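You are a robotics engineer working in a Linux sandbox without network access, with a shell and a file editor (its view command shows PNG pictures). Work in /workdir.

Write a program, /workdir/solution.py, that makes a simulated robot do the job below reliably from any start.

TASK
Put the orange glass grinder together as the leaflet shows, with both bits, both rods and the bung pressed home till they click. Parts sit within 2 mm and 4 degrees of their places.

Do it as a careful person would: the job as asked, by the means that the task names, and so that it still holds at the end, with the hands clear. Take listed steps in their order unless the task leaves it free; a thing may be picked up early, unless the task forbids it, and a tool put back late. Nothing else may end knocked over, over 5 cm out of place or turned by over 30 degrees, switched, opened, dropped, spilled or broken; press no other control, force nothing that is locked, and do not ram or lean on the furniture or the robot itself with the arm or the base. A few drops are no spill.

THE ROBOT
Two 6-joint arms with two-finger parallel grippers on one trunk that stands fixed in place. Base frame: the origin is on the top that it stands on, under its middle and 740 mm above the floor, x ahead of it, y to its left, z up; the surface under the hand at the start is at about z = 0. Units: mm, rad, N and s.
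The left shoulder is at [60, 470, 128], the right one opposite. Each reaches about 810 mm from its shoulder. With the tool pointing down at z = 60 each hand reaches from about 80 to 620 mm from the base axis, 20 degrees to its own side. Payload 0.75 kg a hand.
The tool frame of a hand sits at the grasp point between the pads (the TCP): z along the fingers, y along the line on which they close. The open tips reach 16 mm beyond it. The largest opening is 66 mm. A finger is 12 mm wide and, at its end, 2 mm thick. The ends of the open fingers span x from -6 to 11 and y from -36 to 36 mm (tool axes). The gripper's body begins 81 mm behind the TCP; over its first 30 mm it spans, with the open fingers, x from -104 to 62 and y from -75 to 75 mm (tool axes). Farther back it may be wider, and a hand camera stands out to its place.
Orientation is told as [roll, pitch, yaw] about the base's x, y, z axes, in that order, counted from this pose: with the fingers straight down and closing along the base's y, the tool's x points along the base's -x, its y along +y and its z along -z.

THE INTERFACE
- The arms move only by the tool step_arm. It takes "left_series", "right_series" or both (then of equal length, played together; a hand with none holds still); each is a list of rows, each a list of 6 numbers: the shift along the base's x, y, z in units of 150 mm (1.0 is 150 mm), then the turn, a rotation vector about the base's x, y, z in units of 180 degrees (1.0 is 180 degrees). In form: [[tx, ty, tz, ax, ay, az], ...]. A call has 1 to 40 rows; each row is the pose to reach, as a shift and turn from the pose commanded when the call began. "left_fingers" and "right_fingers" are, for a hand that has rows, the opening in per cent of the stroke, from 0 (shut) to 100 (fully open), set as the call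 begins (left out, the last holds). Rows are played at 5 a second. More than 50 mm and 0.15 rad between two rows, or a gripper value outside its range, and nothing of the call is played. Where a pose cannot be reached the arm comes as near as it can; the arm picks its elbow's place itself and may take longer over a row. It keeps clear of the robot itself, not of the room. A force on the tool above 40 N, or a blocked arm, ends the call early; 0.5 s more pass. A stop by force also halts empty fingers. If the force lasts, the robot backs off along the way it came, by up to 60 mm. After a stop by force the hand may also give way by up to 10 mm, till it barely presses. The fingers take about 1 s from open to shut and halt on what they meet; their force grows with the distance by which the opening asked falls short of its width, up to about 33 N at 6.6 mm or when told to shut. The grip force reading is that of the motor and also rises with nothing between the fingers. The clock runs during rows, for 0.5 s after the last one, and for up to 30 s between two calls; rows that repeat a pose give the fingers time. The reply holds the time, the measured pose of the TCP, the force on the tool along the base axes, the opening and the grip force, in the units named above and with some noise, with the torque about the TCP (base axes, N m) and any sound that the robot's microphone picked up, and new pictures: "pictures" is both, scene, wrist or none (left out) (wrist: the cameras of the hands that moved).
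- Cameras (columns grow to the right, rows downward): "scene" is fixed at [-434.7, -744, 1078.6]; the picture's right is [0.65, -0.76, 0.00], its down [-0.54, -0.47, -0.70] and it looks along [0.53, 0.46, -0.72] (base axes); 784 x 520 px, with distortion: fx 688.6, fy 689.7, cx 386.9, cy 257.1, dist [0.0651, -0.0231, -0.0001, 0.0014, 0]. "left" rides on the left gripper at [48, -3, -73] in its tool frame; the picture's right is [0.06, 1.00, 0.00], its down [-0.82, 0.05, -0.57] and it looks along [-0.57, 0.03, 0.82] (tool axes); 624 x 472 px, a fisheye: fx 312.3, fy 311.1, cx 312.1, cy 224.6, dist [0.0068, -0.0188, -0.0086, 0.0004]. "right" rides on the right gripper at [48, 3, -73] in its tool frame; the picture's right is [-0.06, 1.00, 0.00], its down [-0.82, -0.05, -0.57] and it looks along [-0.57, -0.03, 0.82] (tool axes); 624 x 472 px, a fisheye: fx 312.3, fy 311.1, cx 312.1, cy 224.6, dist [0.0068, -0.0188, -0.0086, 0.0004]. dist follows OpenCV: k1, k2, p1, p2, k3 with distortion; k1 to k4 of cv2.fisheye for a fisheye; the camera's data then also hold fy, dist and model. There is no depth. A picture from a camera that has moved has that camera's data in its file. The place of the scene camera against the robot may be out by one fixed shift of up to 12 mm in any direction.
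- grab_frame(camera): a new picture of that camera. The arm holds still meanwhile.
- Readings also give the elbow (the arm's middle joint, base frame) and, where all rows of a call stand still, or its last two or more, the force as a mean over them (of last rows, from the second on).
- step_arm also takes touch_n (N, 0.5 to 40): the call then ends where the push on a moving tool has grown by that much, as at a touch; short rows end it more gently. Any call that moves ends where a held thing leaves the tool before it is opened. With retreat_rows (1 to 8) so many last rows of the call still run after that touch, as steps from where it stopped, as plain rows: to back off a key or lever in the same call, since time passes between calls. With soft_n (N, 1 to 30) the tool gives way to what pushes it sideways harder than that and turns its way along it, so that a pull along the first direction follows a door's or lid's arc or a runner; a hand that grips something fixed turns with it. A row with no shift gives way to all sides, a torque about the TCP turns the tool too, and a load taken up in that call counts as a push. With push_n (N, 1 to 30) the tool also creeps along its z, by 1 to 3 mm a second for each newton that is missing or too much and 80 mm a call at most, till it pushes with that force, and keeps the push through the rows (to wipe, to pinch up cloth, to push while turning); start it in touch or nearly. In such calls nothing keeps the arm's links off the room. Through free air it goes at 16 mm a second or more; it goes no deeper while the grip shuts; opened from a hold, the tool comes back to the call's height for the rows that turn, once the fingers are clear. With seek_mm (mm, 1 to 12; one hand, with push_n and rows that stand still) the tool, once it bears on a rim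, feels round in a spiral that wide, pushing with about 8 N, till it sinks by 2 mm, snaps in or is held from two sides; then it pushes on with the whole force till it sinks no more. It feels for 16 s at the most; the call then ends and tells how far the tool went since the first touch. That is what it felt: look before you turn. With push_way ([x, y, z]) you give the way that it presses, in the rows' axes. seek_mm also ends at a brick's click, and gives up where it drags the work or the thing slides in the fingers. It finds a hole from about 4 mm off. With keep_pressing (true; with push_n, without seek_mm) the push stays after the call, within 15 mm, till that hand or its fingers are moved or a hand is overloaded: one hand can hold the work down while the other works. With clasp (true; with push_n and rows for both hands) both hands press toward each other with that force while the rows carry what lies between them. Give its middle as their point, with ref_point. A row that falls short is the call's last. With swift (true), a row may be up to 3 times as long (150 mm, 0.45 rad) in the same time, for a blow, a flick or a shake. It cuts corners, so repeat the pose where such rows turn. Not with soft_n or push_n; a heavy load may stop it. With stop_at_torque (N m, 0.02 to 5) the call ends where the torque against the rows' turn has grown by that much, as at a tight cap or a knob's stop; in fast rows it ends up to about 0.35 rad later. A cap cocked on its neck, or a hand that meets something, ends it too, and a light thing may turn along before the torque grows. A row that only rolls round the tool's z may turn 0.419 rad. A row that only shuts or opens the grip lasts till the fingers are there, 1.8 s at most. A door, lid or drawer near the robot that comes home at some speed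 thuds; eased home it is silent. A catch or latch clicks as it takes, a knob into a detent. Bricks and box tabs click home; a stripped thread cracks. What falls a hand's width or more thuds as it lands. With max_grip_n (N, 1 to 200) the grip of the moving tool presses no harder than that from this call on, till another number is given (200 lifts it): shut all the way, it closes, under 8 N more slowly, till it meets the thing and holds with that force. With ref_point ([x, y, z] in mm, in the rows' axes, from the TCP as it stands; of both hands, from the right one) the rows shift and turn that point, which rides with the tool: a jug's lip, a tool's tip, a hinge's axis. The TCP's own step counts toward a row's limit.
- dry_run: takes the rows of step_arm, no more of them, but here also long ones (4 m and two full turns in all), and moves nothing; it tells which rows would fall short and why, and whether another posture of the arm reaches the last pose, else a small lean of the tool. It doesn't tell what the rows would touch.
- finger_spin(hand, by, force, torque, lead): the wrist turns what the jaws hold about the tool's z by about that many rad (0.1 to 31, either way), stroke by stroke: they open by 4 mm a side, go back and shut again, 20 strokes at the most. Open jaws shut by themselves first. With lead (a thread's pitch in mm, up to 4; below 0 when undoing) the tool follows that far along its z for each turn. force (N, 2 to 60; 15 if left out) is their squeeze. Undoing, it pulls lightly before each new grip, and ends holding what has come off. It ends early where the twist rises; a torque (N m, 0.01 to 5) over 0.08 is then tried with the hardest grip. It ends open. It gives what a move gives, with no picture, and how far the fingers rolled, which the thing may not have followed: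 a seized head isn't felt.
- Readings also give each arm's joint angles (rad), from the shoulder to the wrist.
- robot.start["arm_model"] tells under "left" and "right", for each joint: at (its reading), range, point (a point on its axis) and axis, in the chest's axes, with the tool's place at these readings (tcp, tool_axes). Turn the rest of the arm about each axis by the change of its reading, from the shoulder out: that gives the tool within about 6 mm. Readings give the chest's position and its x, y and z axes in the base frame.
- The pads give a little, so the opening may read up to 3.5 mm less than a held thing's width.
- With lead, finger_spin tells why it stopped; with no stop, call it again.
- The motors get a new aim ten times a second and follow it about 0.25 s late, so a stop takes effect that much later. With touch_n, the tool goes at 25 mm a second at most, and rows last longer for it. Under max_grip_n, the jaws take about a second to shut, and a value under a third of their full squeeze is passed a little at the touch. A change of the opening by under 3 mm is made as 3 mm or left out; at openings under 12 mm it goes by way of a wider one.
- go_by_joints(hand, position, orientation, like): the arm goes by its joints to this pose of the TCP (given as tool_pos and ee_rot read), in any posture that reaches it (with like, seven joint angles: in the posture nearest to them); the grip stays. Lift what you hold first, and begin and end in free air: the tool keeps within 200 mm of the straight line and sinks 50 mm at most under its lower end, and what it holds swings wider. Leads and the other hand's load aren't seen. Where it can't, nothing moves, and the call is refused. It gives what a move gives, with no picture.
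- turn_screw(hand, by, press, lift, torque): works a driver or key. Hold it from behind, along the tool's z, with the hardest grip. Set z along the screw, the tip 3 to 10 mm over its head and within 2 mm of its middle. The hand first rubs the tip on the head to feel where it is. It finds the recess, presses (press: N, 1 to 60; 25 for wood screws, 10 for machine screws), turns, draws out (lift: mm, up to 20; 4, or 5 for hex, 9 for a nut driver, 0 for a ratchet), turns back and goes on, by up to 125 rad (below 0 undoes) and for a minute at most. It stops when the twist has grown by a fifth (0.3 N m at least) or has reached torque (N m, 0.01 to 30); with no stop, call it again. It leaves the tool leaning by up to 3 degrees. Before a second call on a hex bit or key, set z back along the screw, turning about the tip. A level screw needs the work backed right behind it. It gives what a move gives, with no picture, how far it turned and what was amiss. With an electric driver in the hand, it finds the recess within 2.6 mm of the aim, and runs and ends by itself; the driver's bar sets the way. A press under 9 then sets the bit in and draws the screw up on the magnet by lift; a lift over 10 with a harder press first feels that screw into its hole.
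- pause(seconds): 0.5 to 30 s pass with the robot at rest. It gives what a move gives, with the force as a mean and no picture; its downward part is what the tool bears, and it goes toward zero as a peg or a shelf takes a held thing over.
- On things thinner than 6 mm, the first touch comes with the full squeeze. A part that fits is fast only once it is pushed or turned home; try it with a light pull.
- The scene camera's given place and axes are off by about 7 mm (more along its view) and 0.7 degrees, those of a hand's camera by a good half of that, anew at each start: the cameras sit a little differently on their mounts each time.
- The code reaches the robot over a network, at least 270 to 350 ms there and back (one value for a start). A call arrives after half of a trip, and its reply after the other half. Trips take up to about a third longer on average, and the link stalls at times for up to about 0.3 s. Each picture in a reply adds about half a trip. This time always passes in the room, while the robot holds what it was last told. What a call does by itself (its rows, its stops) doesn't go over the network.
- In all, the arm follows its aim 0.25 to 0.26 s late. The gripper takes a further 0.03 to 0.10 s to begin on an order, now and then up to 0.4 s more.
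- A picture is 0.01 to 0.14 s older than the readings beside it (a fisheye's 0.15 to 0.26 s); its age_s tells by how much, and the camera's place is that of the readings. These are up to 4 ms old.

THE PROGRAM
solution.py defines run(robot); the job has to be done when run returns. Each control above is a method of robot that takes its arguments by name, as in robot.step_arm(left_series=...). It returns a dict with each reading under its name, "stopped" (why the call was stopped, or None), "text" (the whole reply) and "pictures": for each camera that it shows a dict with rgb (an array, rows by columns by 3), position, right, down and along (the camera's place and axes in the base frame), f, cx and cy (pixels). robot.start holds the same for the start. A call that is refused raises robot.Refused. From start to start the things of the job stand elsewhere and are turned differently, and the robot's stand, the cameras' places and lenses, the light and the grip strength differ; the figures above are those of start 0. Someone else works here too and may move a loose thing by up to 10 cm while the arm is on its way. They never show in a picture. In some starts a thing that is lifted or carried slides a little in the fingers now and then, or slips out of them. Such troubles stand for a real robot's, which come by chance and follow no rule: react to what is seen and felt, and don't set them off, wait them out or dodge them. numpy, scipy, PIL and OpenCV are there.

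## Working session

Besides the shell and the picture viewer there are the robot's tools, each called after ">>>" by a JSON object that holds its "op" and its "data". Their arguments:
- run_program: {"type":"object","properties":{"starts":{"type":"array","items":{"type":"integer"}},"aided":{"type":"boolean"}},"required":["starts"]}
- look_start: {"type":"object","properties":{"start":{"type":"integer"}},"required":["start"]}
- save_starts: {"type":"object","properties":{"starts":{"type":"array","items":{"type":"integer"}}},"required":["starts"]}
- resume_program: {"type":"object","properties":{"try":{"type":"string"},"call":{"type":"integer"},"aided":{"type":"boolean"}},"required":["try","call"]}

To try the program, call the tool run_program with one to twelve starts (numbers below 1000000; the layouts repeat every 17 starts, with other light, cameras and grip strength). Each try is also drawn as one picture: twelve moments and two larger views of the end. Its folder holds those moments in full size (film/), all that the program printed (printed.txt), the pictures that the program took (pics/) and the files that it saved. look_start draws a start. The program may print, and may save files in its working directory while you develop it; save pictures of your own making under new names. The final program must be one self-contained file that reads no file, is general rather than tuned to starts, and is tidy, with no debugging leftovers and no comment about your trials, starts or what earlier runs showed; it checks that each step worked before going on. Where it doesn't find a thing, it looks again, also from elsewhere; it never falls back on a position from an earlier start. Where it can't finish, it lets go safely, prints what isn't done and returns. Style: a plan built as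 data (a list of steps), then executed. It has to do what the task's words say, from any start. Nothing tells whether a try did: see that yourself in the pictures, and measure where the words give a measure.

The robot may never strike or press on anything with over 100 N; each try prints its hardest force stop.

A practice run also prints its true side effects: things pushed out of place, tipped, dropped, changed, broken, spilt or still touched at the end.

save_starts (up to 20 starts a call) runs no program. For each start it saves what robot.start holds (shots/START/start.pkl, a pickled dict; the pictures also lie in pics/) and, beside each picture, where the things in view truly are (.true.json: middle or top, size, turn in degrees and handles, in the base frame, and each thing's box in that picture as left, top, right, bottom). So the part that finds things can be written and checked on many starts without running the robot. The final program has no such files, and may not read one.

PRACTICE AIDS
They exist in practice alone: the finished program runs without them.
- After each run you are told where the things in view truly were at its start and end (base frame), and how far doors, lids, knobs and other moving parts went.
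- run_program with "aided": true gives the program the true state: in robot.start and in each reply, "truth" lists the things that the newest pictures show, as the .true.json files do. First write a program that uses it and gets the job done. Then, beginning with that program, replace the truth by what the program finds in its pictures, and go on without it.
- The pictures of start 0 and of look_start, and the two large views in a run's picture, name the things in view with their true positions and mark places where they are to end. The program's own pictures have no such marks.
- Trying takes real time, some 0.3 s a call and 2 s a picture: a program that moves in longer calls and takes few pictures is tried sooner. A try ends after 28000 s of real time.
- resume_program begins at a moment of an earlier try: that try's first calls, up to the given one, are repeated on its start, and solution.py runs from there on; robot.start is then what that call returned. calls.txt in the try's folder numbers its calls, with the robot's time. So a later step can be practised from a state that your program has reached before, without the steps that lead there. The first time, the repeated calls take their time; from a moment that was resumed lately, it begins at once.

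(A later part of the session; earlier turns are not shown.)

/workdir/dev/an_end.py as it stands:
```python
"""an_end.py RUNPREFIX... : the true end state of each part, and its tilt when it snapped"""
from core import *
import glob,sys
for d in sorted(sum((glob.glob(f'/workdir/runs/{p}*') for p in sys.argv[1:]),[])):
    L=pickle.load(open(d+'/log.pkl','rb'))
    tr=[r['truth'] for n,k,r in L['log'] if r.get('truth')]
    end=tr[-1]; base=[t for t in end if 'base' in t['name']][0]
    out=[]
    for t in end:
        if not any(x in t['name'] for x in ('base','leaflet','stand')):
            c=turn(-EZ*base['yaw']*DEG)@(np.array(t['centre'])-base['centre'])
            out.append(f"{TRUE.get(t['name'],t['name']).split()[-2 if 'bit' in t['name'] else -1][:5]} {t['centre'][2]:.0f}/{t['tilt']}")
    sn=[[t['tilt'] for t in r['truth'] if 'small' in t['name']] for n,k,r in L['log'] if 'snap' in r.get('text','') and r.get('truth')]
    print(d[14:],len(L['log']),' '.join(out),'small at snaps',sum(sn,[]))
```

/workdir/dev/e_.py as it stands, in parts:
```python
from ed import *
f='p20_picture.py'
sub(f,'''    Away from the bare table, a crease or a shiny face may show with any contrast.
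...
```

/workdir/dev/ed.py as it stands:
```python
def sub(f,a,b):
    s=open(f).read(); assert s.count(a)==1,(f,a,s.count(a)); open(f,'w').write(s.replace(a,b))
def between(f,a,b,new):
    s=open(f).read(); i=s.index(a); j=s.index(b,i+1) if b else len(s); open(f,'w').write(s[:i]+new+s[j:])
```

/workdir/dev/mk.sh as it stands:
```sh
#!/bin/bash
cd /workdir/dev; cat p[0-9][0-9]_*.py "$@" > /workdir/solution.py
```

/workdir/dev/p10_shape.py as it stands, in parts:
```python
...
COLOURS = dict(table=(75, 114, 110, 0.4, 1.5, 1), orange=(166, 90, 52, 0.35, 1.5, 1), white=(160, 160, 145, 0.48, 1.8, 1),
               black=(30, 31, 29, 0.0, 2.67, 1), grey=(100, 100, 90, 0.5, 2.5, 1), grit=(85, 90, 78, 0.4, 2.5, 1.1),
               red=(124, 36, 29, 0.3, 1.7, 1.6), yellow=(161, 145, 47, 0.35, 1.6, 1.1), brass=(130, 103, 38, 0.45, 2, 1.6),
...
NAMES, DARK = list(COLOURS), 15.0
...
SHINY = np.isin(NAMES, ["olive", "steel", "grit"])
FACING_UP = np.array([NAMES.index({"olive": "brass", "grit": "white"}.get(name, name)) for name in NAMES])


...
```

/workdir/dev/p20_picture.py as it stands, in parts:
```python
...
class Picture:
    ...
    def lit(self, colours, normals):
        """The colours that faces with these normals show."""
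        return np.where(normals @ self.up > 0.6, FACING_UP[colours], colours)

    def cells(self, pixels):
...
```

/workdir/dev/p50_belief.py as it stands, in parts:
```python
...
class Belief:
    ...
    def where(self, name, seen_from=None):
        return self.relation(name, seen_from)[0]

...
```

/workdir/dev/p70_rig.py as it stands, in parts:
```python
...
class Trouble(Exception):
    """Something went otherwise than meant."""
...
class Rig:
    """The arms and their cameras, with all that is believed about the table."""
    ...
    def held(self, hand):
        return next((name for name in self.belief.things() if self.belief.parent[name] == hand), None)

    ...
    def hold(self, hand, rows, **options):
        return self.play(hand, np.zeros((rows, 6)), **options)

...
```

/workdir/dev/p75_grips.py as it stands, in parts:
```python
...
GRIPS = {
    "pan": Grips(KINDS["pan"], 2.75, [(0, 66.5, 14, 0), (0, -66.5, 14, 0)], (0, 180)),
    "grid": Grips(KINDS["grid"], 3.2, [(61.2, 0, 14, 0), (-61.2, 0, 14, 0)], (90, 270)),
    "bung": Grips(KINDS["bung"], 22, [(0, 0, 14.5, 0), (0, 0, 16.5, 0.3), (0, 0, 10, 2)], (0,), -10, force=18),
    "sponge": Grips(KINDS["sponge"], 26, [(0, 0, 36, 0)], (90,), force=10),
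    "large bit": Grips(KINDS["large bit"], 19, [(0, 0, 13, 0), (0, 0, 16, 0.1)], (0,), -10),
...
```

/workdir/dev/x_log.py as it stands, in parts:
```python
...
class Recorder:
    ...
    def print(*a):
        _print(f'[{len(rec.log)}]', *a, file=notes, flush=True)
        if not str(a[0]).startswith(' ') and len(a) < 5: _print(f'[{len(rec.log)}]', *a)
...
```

```bash
cd /workdir/dev; export OMP_NUM_THREADS=1; python - <<'EOF'
from ed import *
sub("p10_shape.py", """FACING_UP = np.array([NAMES.index({"olive": "brass", "grit": "white"}.get(name, name)) for name in NAMES])
""", "")
sub("p10_shape.py", "grit=(85, 90, 78, 0.4, 2.5, 1.1)", "grit=(115, 120, 105, 0.3, 2.1, 1.1)")
sub("p20_picture.py", '''        """The colours that faces with these normals show."""
        return np.where(normals @ self.up > 0.6, FACING_UP[colours], colours)
''', '''        """The colours that faces with these normals show: brass looks olive unless it faces up."""
        return np.where((colours == NAMES.index("olive")) & (normals @ self.up > 0.6), NAMES.index("brass"), colours)
''')
EOF
cat > x_drop.py <<'EOF'

_follow = Rig.follow
DROP = {"sponge", "bung", "large bit", "small bit", "first rod", "second rod", "shield"}
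_rng = None
def follow(s, hand, path, **options):
    global _rng
    if _rng is None: _rng = np.random.default_rng(int(abs(s.robot.start["left_tool_pos"][0] * 10)))
    name = s.held(hand)
    if name in DROP and len(path) > 5 and (_rng.random() < 0.35 or s.belief.where(name)[2, 3] > 40):
        DROP.discard(name)
        k = int(_rng.uniform(0.25, 0.7) * len(path)) + 1
        _follow(s, hand, path[:k], **options)
        print(f"{name}: DROPPED at {s.belief.where(name)[:3, 3].round()}")
        s.hold(hand, 3, opening=GRIPS[name].width + 3.5)
        s.hold(hand, 3, opening=GRIPS[name].width + 14)
        s.hold(hand, 7, opening=0)
        raise Trouble("let fall")
    return _follow(s, hand, path, **options)
Rig.follow = follow
EOF
./mk.sh x_drop.py x_log.py; grep -n "shield" ../runs/033_start9/notes.txt | tail -20; awk '/shield (left|right)/{p=1} p' ../runs/033_start9/notes.txt | cut -c1-150; grep -B6 -A6 "stopped" ../runs/033_start12/notes.txt | cut -c1-200; for s in 8 9 10 11 12 13; do grep middle ../runs/033_start$s/notes.txt; echo; done
```

```text
168:[719] shield left 0.67 tilt -45 at [ 0.  0. 93.] False
171:[741]       only ['grid', 'shield']
172:[743]       only ['grid', 'shield']
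173:[745]    close shield [16.08  1.26  0.62  0.36]
181:[776] shield: it doesn't sit right
182:[779] shield right 0.39 tilt -38 at [ 0.  0. 93.] False
185:[808]       only ['stand', 'grid', 'shield']
186:[812]    close shield [12.51  0.85  2.19  0.27]
[719] shield left 0.67 tilt -45 at [ 0.  0. 93.] False
[725]    close left [34.06  0.75  0.11  0.21]
[734]    grasp [ 0.17 -1.09  0.33]
[741]       only ['grid', 'shield']
[743]       only ['grid', 'shield']
[745]    close shield [16.08  1.26  0.62  0.36]
[754]    rim 51 [0.59 5.   0.22]
[765]    felt [ 2.7 10.6  1.7] [  8.5 -12.4   6.3]
[767]    seen [1.1 9.2 2.3] 
[767]    draw
[772]    after True [0.1  9.76 3.06]
[774]    after True [0.88 9.84 2.58]
[776]    after True [0.87 9.76 2.61]
[776] shield: it doesn't sit right
[779] shield right 0.39 tilt -38 at [ 0.  0. 93.] False
[785]    close right [37.35  0.57  2.71  0.62]
[801]    grasp [ 0.44 -0.24  1.1 ]
[808]       only ['stand', 'grid', 'shield']
[812]    close shield [12.51  0.85  2.19  0.27]
[823]    rim 51 [1.34 2.77 0.21]
[841]    felt [ 3.5 -0.1  1.7] [9.4 4.3 8.5]
[843]    seen [3.1 1.8 1.7] 
[846]    after True [2.29 2.24 1.31]
[848]    after True [0.5  0.19 0.32]
[849] the grinder is put together
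[251]    off middle [0.23 1.11 0.28 0.05 0.01 0.2 ] 1.25
[269]    middle True [ 0.64  1.29  0.54  0.01 -0.05  0.23]
[273]    middle True [-0.19  0.83  0.49  0.08 -0.01  0.08]
[277]    middle True [-0.11  0.12  0.49  0.11  0.   -0.09]
[283]    off middle [-0.07  0.11  0.16  0.06  0.06 -0.13] 0.21
[362]    off middle [ 0.48  0.36  0.2   0.08  0.04 -0.12] 0.67

[274]    off middle [-0.92  0.7   0.18  0.08  0.02 -0.24] 1.29
[297]    middle True [-1.11  0.89  0.57  0.14  0.01 -0.26]
[301]    middle True [ 0.11 -0.35  0.93  0.08 -0.12  0.08]
[307]    off middle [ 0.27 -0.08  0.08  0.03 -0.02 -0.  ] 0.28
[423]    off middle [ 1.1  -0.7   0.22  0.04 -0.02 -0.36] 1.5
[441]    middle True [ 1.07 -0.93  0.75  0.11  0.11 -0.3 ]
[445]    middle True [ 0.48 -0.93  1.08  0.18  0.32  0.05]
[449]    middle True [-0.3  -0.28  1.26  0.22  0.43  0.09]
[455]    off middle [-0.34  0.33  0.24 -0.01  0.03 -0.08] 0.52

[252]    off middle [-0.46 -0.82  0.25  0.04 -0.01  1.65] 1.86
[271]    middle True [-0.11 -0.89  0.69  0.1  -0.11  1.71]
[275]    middle True [-0.21  0.5   0.58  0.16 -0.14  0.67]
[279]    middle True [ 0.07  0.26  0.61  0.12 -0.12 -0.16]
[285]    off middle [-0.09  0.06  0.2   0.02 -0.02 -0.29] 0.27
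[382]    off middle [-0.03 -0.73  0.18  0.03 -0.03  0.53] 1.03

[210]    off middle [ 0.44 -1.    0.17  0.05  0.02 -0.32] 1.27
[228]    middle True [ 0.68 -1.34  0.64  0.11  0.16 -0.27]
[232]    middle True [-0.15 -0.66  0.61  0.11  0.41  0.22]
[236]    middle True [-0.26 -0.18  0.63  0.07  0.41  0.12]
[242]    off middle [-0.2  -0.05  0.12  0.06  0.04  0.03] 0.23
[292]    off middle [-0.61  0.11  0.19  0.08 -0.01  0.19] 0.73

[224]    off middle [-1.25  0.79  0.28  0.03  0.05 -0.14] 1.56
[243]    middle True [-1.43  1.1   0.49  0.19  0.05  0.  ]
[247]    middle True [-0.23  0.97  0.59  0.26 -0.17 -0.1 ]
[251]    middle True [-0.04  0.66  0.55  0.23 -0.14 -0.03]
[255]    middle True [ 0.12 -0.18  0.72  0.27 -0.31  0.08]
[261]    off middle [ 0.17 -0.23  0.23  0.01 -0.    0.07] 0.32
[311]    off middle [ 0.28 -0.05  0.29  0.01  0.02  0.01] 0.29

[225]    off middle [-0.22 -0.03  0.15  0.04 -0.02 -0.4 ] 0.45
[289]    off middle [-0.41  0.04  0.27  0.01  0.02 -0.3 ] 0.58
```

>>> {"op": "run_program", "data": {"starts": [0,2,4], "aided": true}}

```text
start 0: the program ran to its end; ended at 3415 s after 1433 calls; force stops 3, the hardest at 40 N; side effects: none; picture: runs/034_start0/film.png
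truly, at the start (base frame, mm): grinder motor base middle [259.0, -94.0, 63.0], turned -96.0 degrees; grinder water pan middle [176.0, 179.0, 13.0], turned 2.0 degrees; grinder work grid middle [166.0, -284.0, 12.0], turned 79.0 degrees; wick sponge middle [285.0, -490.0, 23.0], turned 141.0 degrees; splash shield middle [429.0, 251.0, 69.0], turned -90.0 degrees; large grinding bit middle [225.0, -410.0, 11.0], turned 141.0 degrees; small grinding bit middle [273.0, -271.0, 15.0], turned -64.0 degrees; filler bung middle [366.0, -235.0, 10.0], turned -137.0 degrees; shield rod middle [430.0, 131.0, 42.0], turned -90.0 degrees; shield rod middle [430.0, 81.0, 42.0], turned -90.0 degrees; grinder leaflet middle [548.0, -292.0, 133.0], turned -95.0 degrees; draining stand middle [429.0, 171.0, 16.0], turned -90.0 degrees
truly, at the end (base frame, mm): grinder motor base middle [259.0, -94.0, 63.0], turned -96.0 degrees; grinder water pan middle [244.0, -93.0, 85.0], turned -96.0 degrees; grinder work grid middle [244.0, -94.0, 103.0], turned -96.0 degrees; wick sponge middle [281.0, -98.0, 99.0], turned 84.0 degrees; splash shield middle [428.0, 252.0, 69.0], turned -90.0 degrees; large grinding bit middle [264.0, -94.0, 105.0], turned 64.0 degrees; small grinding bit middle [264.0, -95.0, 131.0], turned 177.0 degrees; filler bung middle [200.0, -124.0, 108.0], turned -74.0 degrees; shield rod middle [371.0, -48.0, 7.0], turned 169.0 degrees; shield rod middle [331.0, -161.0, 96.0], turned -20.0 degrees; grinder leaflet middle [548.0, -292.0, 133.0], turned -95.0 degrees
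[191] bung: DROPPED at [ 370. -236.   36.]
[194] bung: let fall
[269] bung: it didn't click
[352] bung: it didn't click
[437] bung: it didn't click
[527] bung: it didn't click
[682] sponge: DROPPED at [ 347. -368.  105.]
[685] sponge: let fall
[755] large bit: DROPPED at [ 279. -295.  128.]
[758] large bit: let fall
[847] small bit: DROPPED at [ 274. -181.  167.]
[850] small bit: let fall
[953] first rod: DROPPED at [347. -74. 152.]
[956] first rod: let fall
[1064] first rod: it doesn't sit right
[1069] first rod: lost sight of it on the way down
[1091] first rod: can't get a close look at the first rod
[1115] second rod: DROPPED at [383.   4. 110.]
[1118] second rod: let fall
[1121] second rod: no way to take hold of it
[1136] second rod: no way to take hold of it
[1180] second rod: lost sight of it on the way down
[1239] second rod: can't find the second rod
[1298] second rod: can't find the second rod
[1327] second rod: can't get a close look at the second rod
[1344] second rod: can't get a close look at the second rod
[1372] second rod: can't get a close look at the second rod
[1404] second rod: can't get a close look at the second rod
[1418] second rod: can't get a close look at the second rod
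[1432] second rod: can't get a close look at the second rod
[1433] not done: first rod, second rod, shield

start 2: the program ran to its end; ended at 1814 s after 663 calls; force stops 1, the hardest at 40 N; side effects: none; picture: runs/034_start2/film.png
truly, at the start (base frame, mm): grinder motor base middle [194.0, -37.0, 63.0], turned -91.0 degrees; grinder water pan middle [144.0, 277.0, 13.0], turned -91.0 degrees; grinder work grid middle [139.0, -283.0, 12.0], turned -20.0 degrees; wick sponge middle [283.0, -161.0, 23.0], turned -172.0 degrees; splash shield middle [343.0, 319.0, 69.0], turned -84.0 degrees; large grinding bit middle [381.0, -130.0, 11.0], turned -25.0 degrees; small grinding bit middle [313.0, -421.0, 15.0], turned 36.0 degrees; filler bung middle [99.0, 83.0, 10.0], turned 7.0 degrees; shield rod middle [356.0, 200.0, 42.0], turned -84.0 degrees; shield rod middle [361.0, 150.0, 42.0], turned -84.0 degrees; draining stand middle [352.0, 240.0, 16.0], turned -84.0 degrees; grinder leaflet middle [550.0, -119.0, 133.0], turned -93.0 degrees
truly, at the end (base frame, mm): grinder motor base middle [194.0, -37.0, 63.0], turned -91.0 degrees; grinder water pan middle [179.0, -37.0, 85.0], turned -92.0 degrees; grinder work grid middle [178.0, -36.0, 103.0], turned -91.0 degrees; wick sponge middle [216.0, -37.0, 99.0], turned 89.0 degrees; splash shield middle [343.0, 320.0, 69.0], turned -84.0 degrees; large grinding bit middle [199.0, -38.0, 105.0], turned 141.0 degrees; small grinding bit middle [199.0, -38.0, 131.0], turned -15.0 degrees; filler bung middle [138.0, -72.0, 101.0], turned 19.0 degrees; shield rod middle [355.0, 201.0, 42.0], turned -84.0 degrees; shield rod middle [308.0, 68.0, 7.0], turned -135.0 degrees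; draining stand middle [351.0, 241.0, 16.0], turned -84.0 degrees
[105] grid: lost sight of it on the way down
[194] bung: DROPPED at [253. 125. 281.]
[197] bung: let fall
[327] sponge: DROPPED at [ 285. -163.   41.]
[330] sponge: let fall
[406] large bit: DROPPED at [307. -87. 114.]
[409] large bit: let fall
[486] small bit: DROPPED at [ 315. -422.   21.]
[489] small bit: let fall
[589] first rod: DROPPED at [346.  31.  99.]
[592] first rod: let fall
[604] first rod: lost sight of it on the way down
[609] first rod: lost sight of it on the way down
[614] first rod: lost sight of it on the way down
[619] first rod: lost sight of it on the way down
[626] first rod: lost sight of it on the way down
[632] first rod: lost sight of it on the way down
[637] first rod: lost sight of it on the way down
[642] first rod: lost sight of it on the way down
[647] first rod: lost sight of it on the way down
[652] first rod: lost sight of it on the way down
[659] first rod: lost sight of it on the way down
[663] not done: first rod, second rod, shield

start 4: the program ran to its end; ended at 1587 s after 587 calls; force stops 0; side effects: none; picture: runs/034_start4/film.png
truly, at the start (base frame, mm): grinder motor base middle [315.0, -50.0, 63.0], turned -90.0 degrees; grinder water pan middle [148.0, 245.0, 13.0], turned 124.0 degrees; grinder work grid middle [56.0, -153.0, 12.0], turned 39.0 degrees; wick sponge middle [305.0, -191.0, 23.0], turned -154.0 degrees; splash shield middle [499.0, 311.0, 69.0], turned -75.0 degrees; large grinding bit middle [437.0, -308.0, 11.0], turned 71.0 degrees; small grinding bit middle [234.0, -249.0, 15.0], turned -123.0 degrees; filler bung middle [229.0, 74.0, 10.0], turned -65.0 degrees; shield rod middle [529.0, 195.0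, 42.0], turned -75.0 degrees; shield rod middle [541.0, 146.0, 42.0], turned -75.0 degrees; grinder leaflet middle [597.0, -214.0, 133.0], turned -93.0 degrees; draining stand middle [519.0, 233.0, 16.0], turned -75.0 degrees
truly, at the end (base frame, mm): grinder motor base middle [315.0, -50.0, 63.0], turned -90.0 degrees; grinder water pan middle [300.0, -50.0, 85.0], turned -90.0 degrees; grinder work grid middle [300.0, -50.0, 103.0], turned -90.0 degrees; wick sponge middle [313.0, -151.0, 23.0], turned -52.0 degrees; splash shield middle [499.0, 311.0, 69.0], turned -75.0 degrees; large grinding bit middle [437.0, -308.0, 11.0], turned 71.0 degrees; small grinding bit middle [234.0, -249.0, 15.0], turned -123.0 degrees; filler bung middle [260.0, -86.0, 100.0], turned -63.0 degrees; shield rod middle [529.0, 195.0, 42.0], turned -75.0 degrees; shield rod middle [541.0, 146.0, 42.0], turned -75.0 degrees; draining stand middle [519.0, 233.0, 16.0], turned -75.0 degrees
[165] grid: it doesn't sit right
[251] bung: DROPPED at [225.  76.  17.]
[254] bung: let fall
[260] bung: lost sight of it on the way down
[416] sponge: DROPPED at [ 312. -151.  135.]
[419] sponge: let fall
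[422] sponge: no way to take hold of it
[424] sponge: no way to take hold of it
[426] sponge: no way to take hold of it
[430] sponge: no way to take hold of it
[477] sponge: no way to take hold of it
[495] sponge: no way to take hold of it
[510] sponge: no way to take hold of it
[560] sponge: can't get a close look at the sponge
[564] sponge: no way to take hold of it
[568] sponge: no way to take hold of it
[586] sponge: can't get a close look at the sponge
[587] not done: sponge, large bit, small bit, first rod, second rod, shield
```

```bash
cd /workdir/dev; export OMP_NUM_THREADS=1; python an_end.py 034; awk '/bung (left|right)/{p=1} /sponge (left|right)/{p=0} p' ../runs/034_start0/notes.txt | cut -c1-150 | grep -v only | head -120
```

```text
034_start0 1433 pan 85/0 grid 103/0 spong 99/0 shiel 69/0 large 105/0 small 131/1 bung 108/180 rod 7/94 rod 96/0 small at snaps [0, 4, 1]
034_start2 663 pan 85/0 grid 103/0 spong 99/0 shiel 69/0 large 105/0 small 131/0 bung 101/0 rod 42/0 rod 7/94 small at snaps [0, 0]
034_start4 587 pan 85/0 grid 103/0 spong 23/0 shiel 69/0 small 15/0 bung 100/0 rod 42/0 rod 42/0 small at snaps [0]
[169] bung right -0.0 tilt -7 at [ 0.  0. 15.] False
[175]    close right [13.64  1.14  0.5   0.54]
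[189]    grasp [ 0.15 -1.13  0.2 ]
[191] bung: DROPPED at [ 370. -236.   36.]
[194] bung: let fall
[197] bung right 0.25 tilt -7 at [ 0.  0. 15.] False
[203]    close right [13.8   0.14 -0.11  0.28]
[211]    grasp [ 0.11 -1.27  0.42]
[221]    close bung [13.57  0.71 -0.67  0.28]
[233]    rim 7 [1.61 0.73 0.49]
[239]    felt [0.9 1.7 0.4] [ 2.   1.8 15.9]
[241]    seen [0.5 2.3 0.1] 
[243]    circle 1.3 4 [0.6 2.4 0.3] [-0.2 -0.2  2.4]  
[245]    circle 1.3 4 [0.6 2.3 0.3] [-1.1 -0.6  6.7]  
[247]    circle 1.3 4 [0.6 2.1 0.4] [ 1.6  1.3 12.7]  
[249]    circle 1.3 4 [0.9 1.9 0.3] [ 2.1  2.9 16.7]  
[251]    circle 1.3 4 [1.1 1.8 0.2] [-1.8 -2.8 17. ]  
[253]    circle 1.3 4 [1.4 1.4 0.1] [-0.5 -1.2 19.6]  
[255]    circle 1.3 4 [1.5 1.6 0.1] [ 1.6  1.3 28.9]  
[257]    circle 1.3 0 [1.5 1.7 0.1] [-0.5 -3.8 26.3]  
[259]    circle 1.3 0 [1.5 1.7 0.4] [ 1.7 -0.1 26.7]  
[261]    circle 1.3 0 [1.5 1.8 0.3] [ 1.2  1.7 30.3]  
[263]    circle 1.3 0 [1.5 1.8 0.6] [ 2.2  0.  26.6]  
[265]    circle 1.3 0 [1.5 1.8 0.3] [ 0.9  1.1 25.6]  
[267]    circle 1.3 0 [1.5 1.8 0.5] [-3.1 -6.1 20.9]  
[269] bung: it didn't click
[277]    close bung [19.28  0.34  1.21  0.45]
[289] bung left 0.17 tilt -22 at [ 0.  0. 16.] False
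[295]    close left [14.47  1.35  1.92  0.13]
[305]    grasp [ 0.43 -0.83  0.46]
[315]    close bung [14.62  1.75 -0.48  0.12]
[323]    rim 7 [0.32 0.57 0.36]
[328]    felt [1.5 1.  1.3] [  3.7 -11.2  12.8]
[330]    seen [0.4 1.6 0.4] 
[332]    circle 1.3 4 [0.7 1.5 0.2] [  3.6 -12.9   9.2]  
[334]    circle 1.3 4 [0.3 1.5 0.5] [ 1.9 -9.5 12.7]  
[336]    circle 1.3 4 [0.2 1.4 0.7] [ 0.4 -0.5 12.6]  
[338]    circle 1.3 4 [0.1 1.4 0.9] [ 1.  -5.3 18.7]  
[340]    circle 1.3 4 [0.6 1.6 0.5] [ 0.6 -1.8 20. ]  
[342]    circle 1.3 4 [0.9 1.5 0.5] [-1.6  7.5 20.2]  
[344]    circle 1.3 4 [0.9 1.6 0.7] [-1.2  5.9 25.2]  
[346]    circle 1.3 4 [1.  1.6 0.8] [-0.9  5.6 28.2]  
[348]    circle 1.3 0 [1.  1.6 0.8] [-1.1  5.1 30.2]  
[350]    circle 1.3 0 [0.9 2.  0.7] [-0.3  0.1  1.9]  stopped in row 11 (left hand): the force on the tool passed its limit at 40 N (the readings are 
[352] bung: it didn't click
[360]    close bung [20.49  0.73  0.57  0.32]
[371] bung left 0.44 tilt -22 at [ 0.  0. 16.] False
[377]    close left [13.48  1.63  1.41  0.29]
[386]    grasp [ 0.54 -0.89  0.14]
[397]    close bung [15.65  1.18 -5.26  0.68]
[401]    close bung [10.68  0.78  4.51  0.53]
[409]    rim 7 [0.19 1.58 0.92]
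[417]    felt [0.7 1.8 2. ] [  2.5 -19.3   6.6]
[419]    seen [0.4 2.  1.8] 
[421]    circle 1.3 4 [1.1 1.7 1.7] [0.3 2.1 2.7]  
[423]    circle 1.3 4 [1.8 1.6 1. ] [-1.8 10.9  2.2]  
[425]    circle 1.3 4 [1.7 1.5 1. ] [ 0.  -0.8 13.5]  
[427]    circle 1.3 4 [1.6 1.4 1. ] [ 0.7 -7.2 18.5]  
[429]    circle 1.3 4 [1.9 1.4 0.9] [ 1.4 -4.8 22.1]  
[431]    circle 1.3 4 [2.4 0.9 0.9] [-1.2 14.1 18.3]  
[433]    circle 1.3 4 [2.5 1.1 0.4] [-0.9  9.9 24.4]  
[435]    circle 1.3 4 [2.4 1.6 0.3] [-0.4  1.1  2.7]  stopped in row 3 (left hand): the force on the tool passed its limit at 40 N (the readings are f
[437] bung: it didn't click
[445]    close bung [21.18  1.24 -0.98  0.12]
[457] bung right 0.46 tilt -7 at [ 0.  0. 15.] False
[463]    close right [10.86  0.35 -3.89  0.47]
[470]    grasp [0.42 0.34 0.41]
[480]    close bung [16.14  1.32  1.02  0.31]
[491]    rim 7 [0.9  0.9  0.14]
[497]    felt [1.1 1.3 0.4] [ 0.1  0.6 15.3]
[499]    seen [1.2 1.9 0.3] 
[501]    circle 1.3 4 [1.6 1.9 0.3] [1.7 3.9 5.5]  
[503]    circle 1.3 4 [1.5 1.8 0.3] [2.7 3.  9.3]  
[505]    circle 1.3 4 [1.5 1.8 0.4] [ 0.4 -1.8  7.7]  
[507]    circle 1.3 4 [1.6 1.6 0.2] [-0.5  0.7 13.8]  
[509]    circle 1.3 4 [1.7 1.6 0.2] [ 0.  -1.5 18.2]  
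[511]    circle 1.3 4 [2.  1.4 0.3] [ 0.2 -2.2 19.8]  
[513]    circle 1.3 4 [2.4 1.6 0.3] [-0.6 -2.3 20. ]  
[515]    circle 1.3 4 [2.8 1.6 0.4] [ 0.3 -3.4 24.8]  
[517]    circle 1.3 4 [2.8 1.6 0.5] [ 1.2 -2.3 27.9]  
[519]    circle 1.3 0 [2.8 1.6 0.6] [ 3.4  3.6 38.8]  
[521]    circle 1.3 0 [2.8 1.6 0.7] [ 0.7  0.  34.1]  
[523]    circle 1.3 0 [2.8 1.6 0.7] [ 0.3 -1.9 32.7]  
[525]    circle 1.3 0 [2.8 1.6 0.3] [-0.5 -3.4 32.7]  
[527] bung: it didn't click
[535]    close bung [20.46  1.29  0.66  0.11]
[547] bung left 0.67 tilt -22 at [ 0.  0. 16.] False
[553]    close left [12.9   1.89  0.83  0.46]
[561]    grasp [ 0.42 -0.14  0.21]
[571]    close bung [18.23  0.8   1.44  0.4 ]
[578]    rim 7 [0.9  4.41 0.99]
[585]    felt [0.8 1.4 1.5] [  6.1 -17.4   5.5]
[587]    seen [0.6 1.8 1.7] 
[589]    circle 1.3 4 [1.3 1.9 1.5] [ 1.8 -6.7  5.2]  
[591]    circle 1.3 4 [1.2 1.7 1.1] [ 2.8 -4.3 10.7]  
[593]    circle 1.3 4 [1.2 1.6 1.1] [-2.1 11.8  6.5]  
[595]    circle 1.3 4 [1.1 1.1 1.5] [ 3.6 -9.3 19. ]  
[597]    circle 1.3 4 [1.  0.6 1.2] [ 2.7 -6.3 22.7]  
[599]    circle 1.3 4 [1.4 0.8 1. ] [ 3.5 -6.5 23. ]  
[601]    circle 1.3 4 [1.6 1.  1.3] [ 3.1 -7.  30.5]  
[603]    circle 1.3 0 [1.5 1.1 1.1] [-4.   9.5 24.5]  
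[605]    circle 1.3 0 [1.3 1.1 0.8] [ 3.  -5.3 30.4]  
[607]    circle 1.3 0 [1.3 1.2 0.9] [ 4.7 -9.5 34.7]  
[609]    circle 1.3 0 [1.4 1.2 0.9] [  5.4 -12.2  33.4]  
[611]    circle 1.3 0 [1.5 1.2 1.1] [ 3.4 -5.4 31.1]  
[613]    circle 1.3 0 [1.5 1.3 0.9] [  5.9 -13.8  36.1]  
[617]    after True [2.06 2.02 0.4 ]
[619]    after True [2.07 2.25 0.22]
[622]    off middle [-0.81 -0.94  0.18  0.07  0.01 -1.2 ] 1.91
[624] grid right -0.0 tilt 0 at [61.  0. 14.] False
[630]    close right [25.81  0.57  0.34  0.27]
[644]    grasp [ 1.17 -2.07  0.42]
[646]    middle True [-1.03 -1.11  0.33  0.21 -0.04 -1.09]
[650]    middle True [-0.27 -0.08  0.55  0.18  0.01 -0.21]
[656]    off middle [-0.07  0.46  0.17  0.03  0.03 -0.16] 0.56
```

```bash
cd /workdir/dev; export OMP_NUM_THREADS=1; python sv.py 034_start0 195 241 1 c
```

```text
197 r bung 0.86 0.88 s46 x11 |
199 r bung 0.86 0.85 s56 x12 |
201 r bung 0.80 0.85 s61 x1 |
203 r bung 0.80 0.68 s67 x0 |
209 r bung 0.77 0.64 s69 x2 |
214 r bung 0.68 0.54 s41 x5 |
216 r base 0.73 0.81 s114 x1 | grid 0.89 0.73 s341 x12 | bung 0.65 0.86 s39 x2 |
217 r base 0.74 0.83 s114 x3 | grid 0.89 0.80 s342 x2 | bung 0.67 0.90 s41 x1 |
219 r base 0.71 0.88 s118 x2 | grid 0.88 0.79 s327 x4 | bung 0.64 0.89 s38 x2 |
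221 r base 0.69 0.88 s92 x3 | grid 0.87 0.75 s303 x1 | bung 0.63 0.90 s38 x2 |
225 r base 0.69 0.87 s87 x0 | grid 0.87 0.80 s292 x1 | bung 0.73 0.87 s43 x6 |
237 r base 0.73 0.87 s75 x1 | grid 0.85 0.82 s260 x0 | bung 0.75 0.88 s44 x3 |
241 r base 0.73 0.88 s74 x0 | grid 0.84 0.82 s254 x0 | bung 0.72 0.88 s42 x2 |
```

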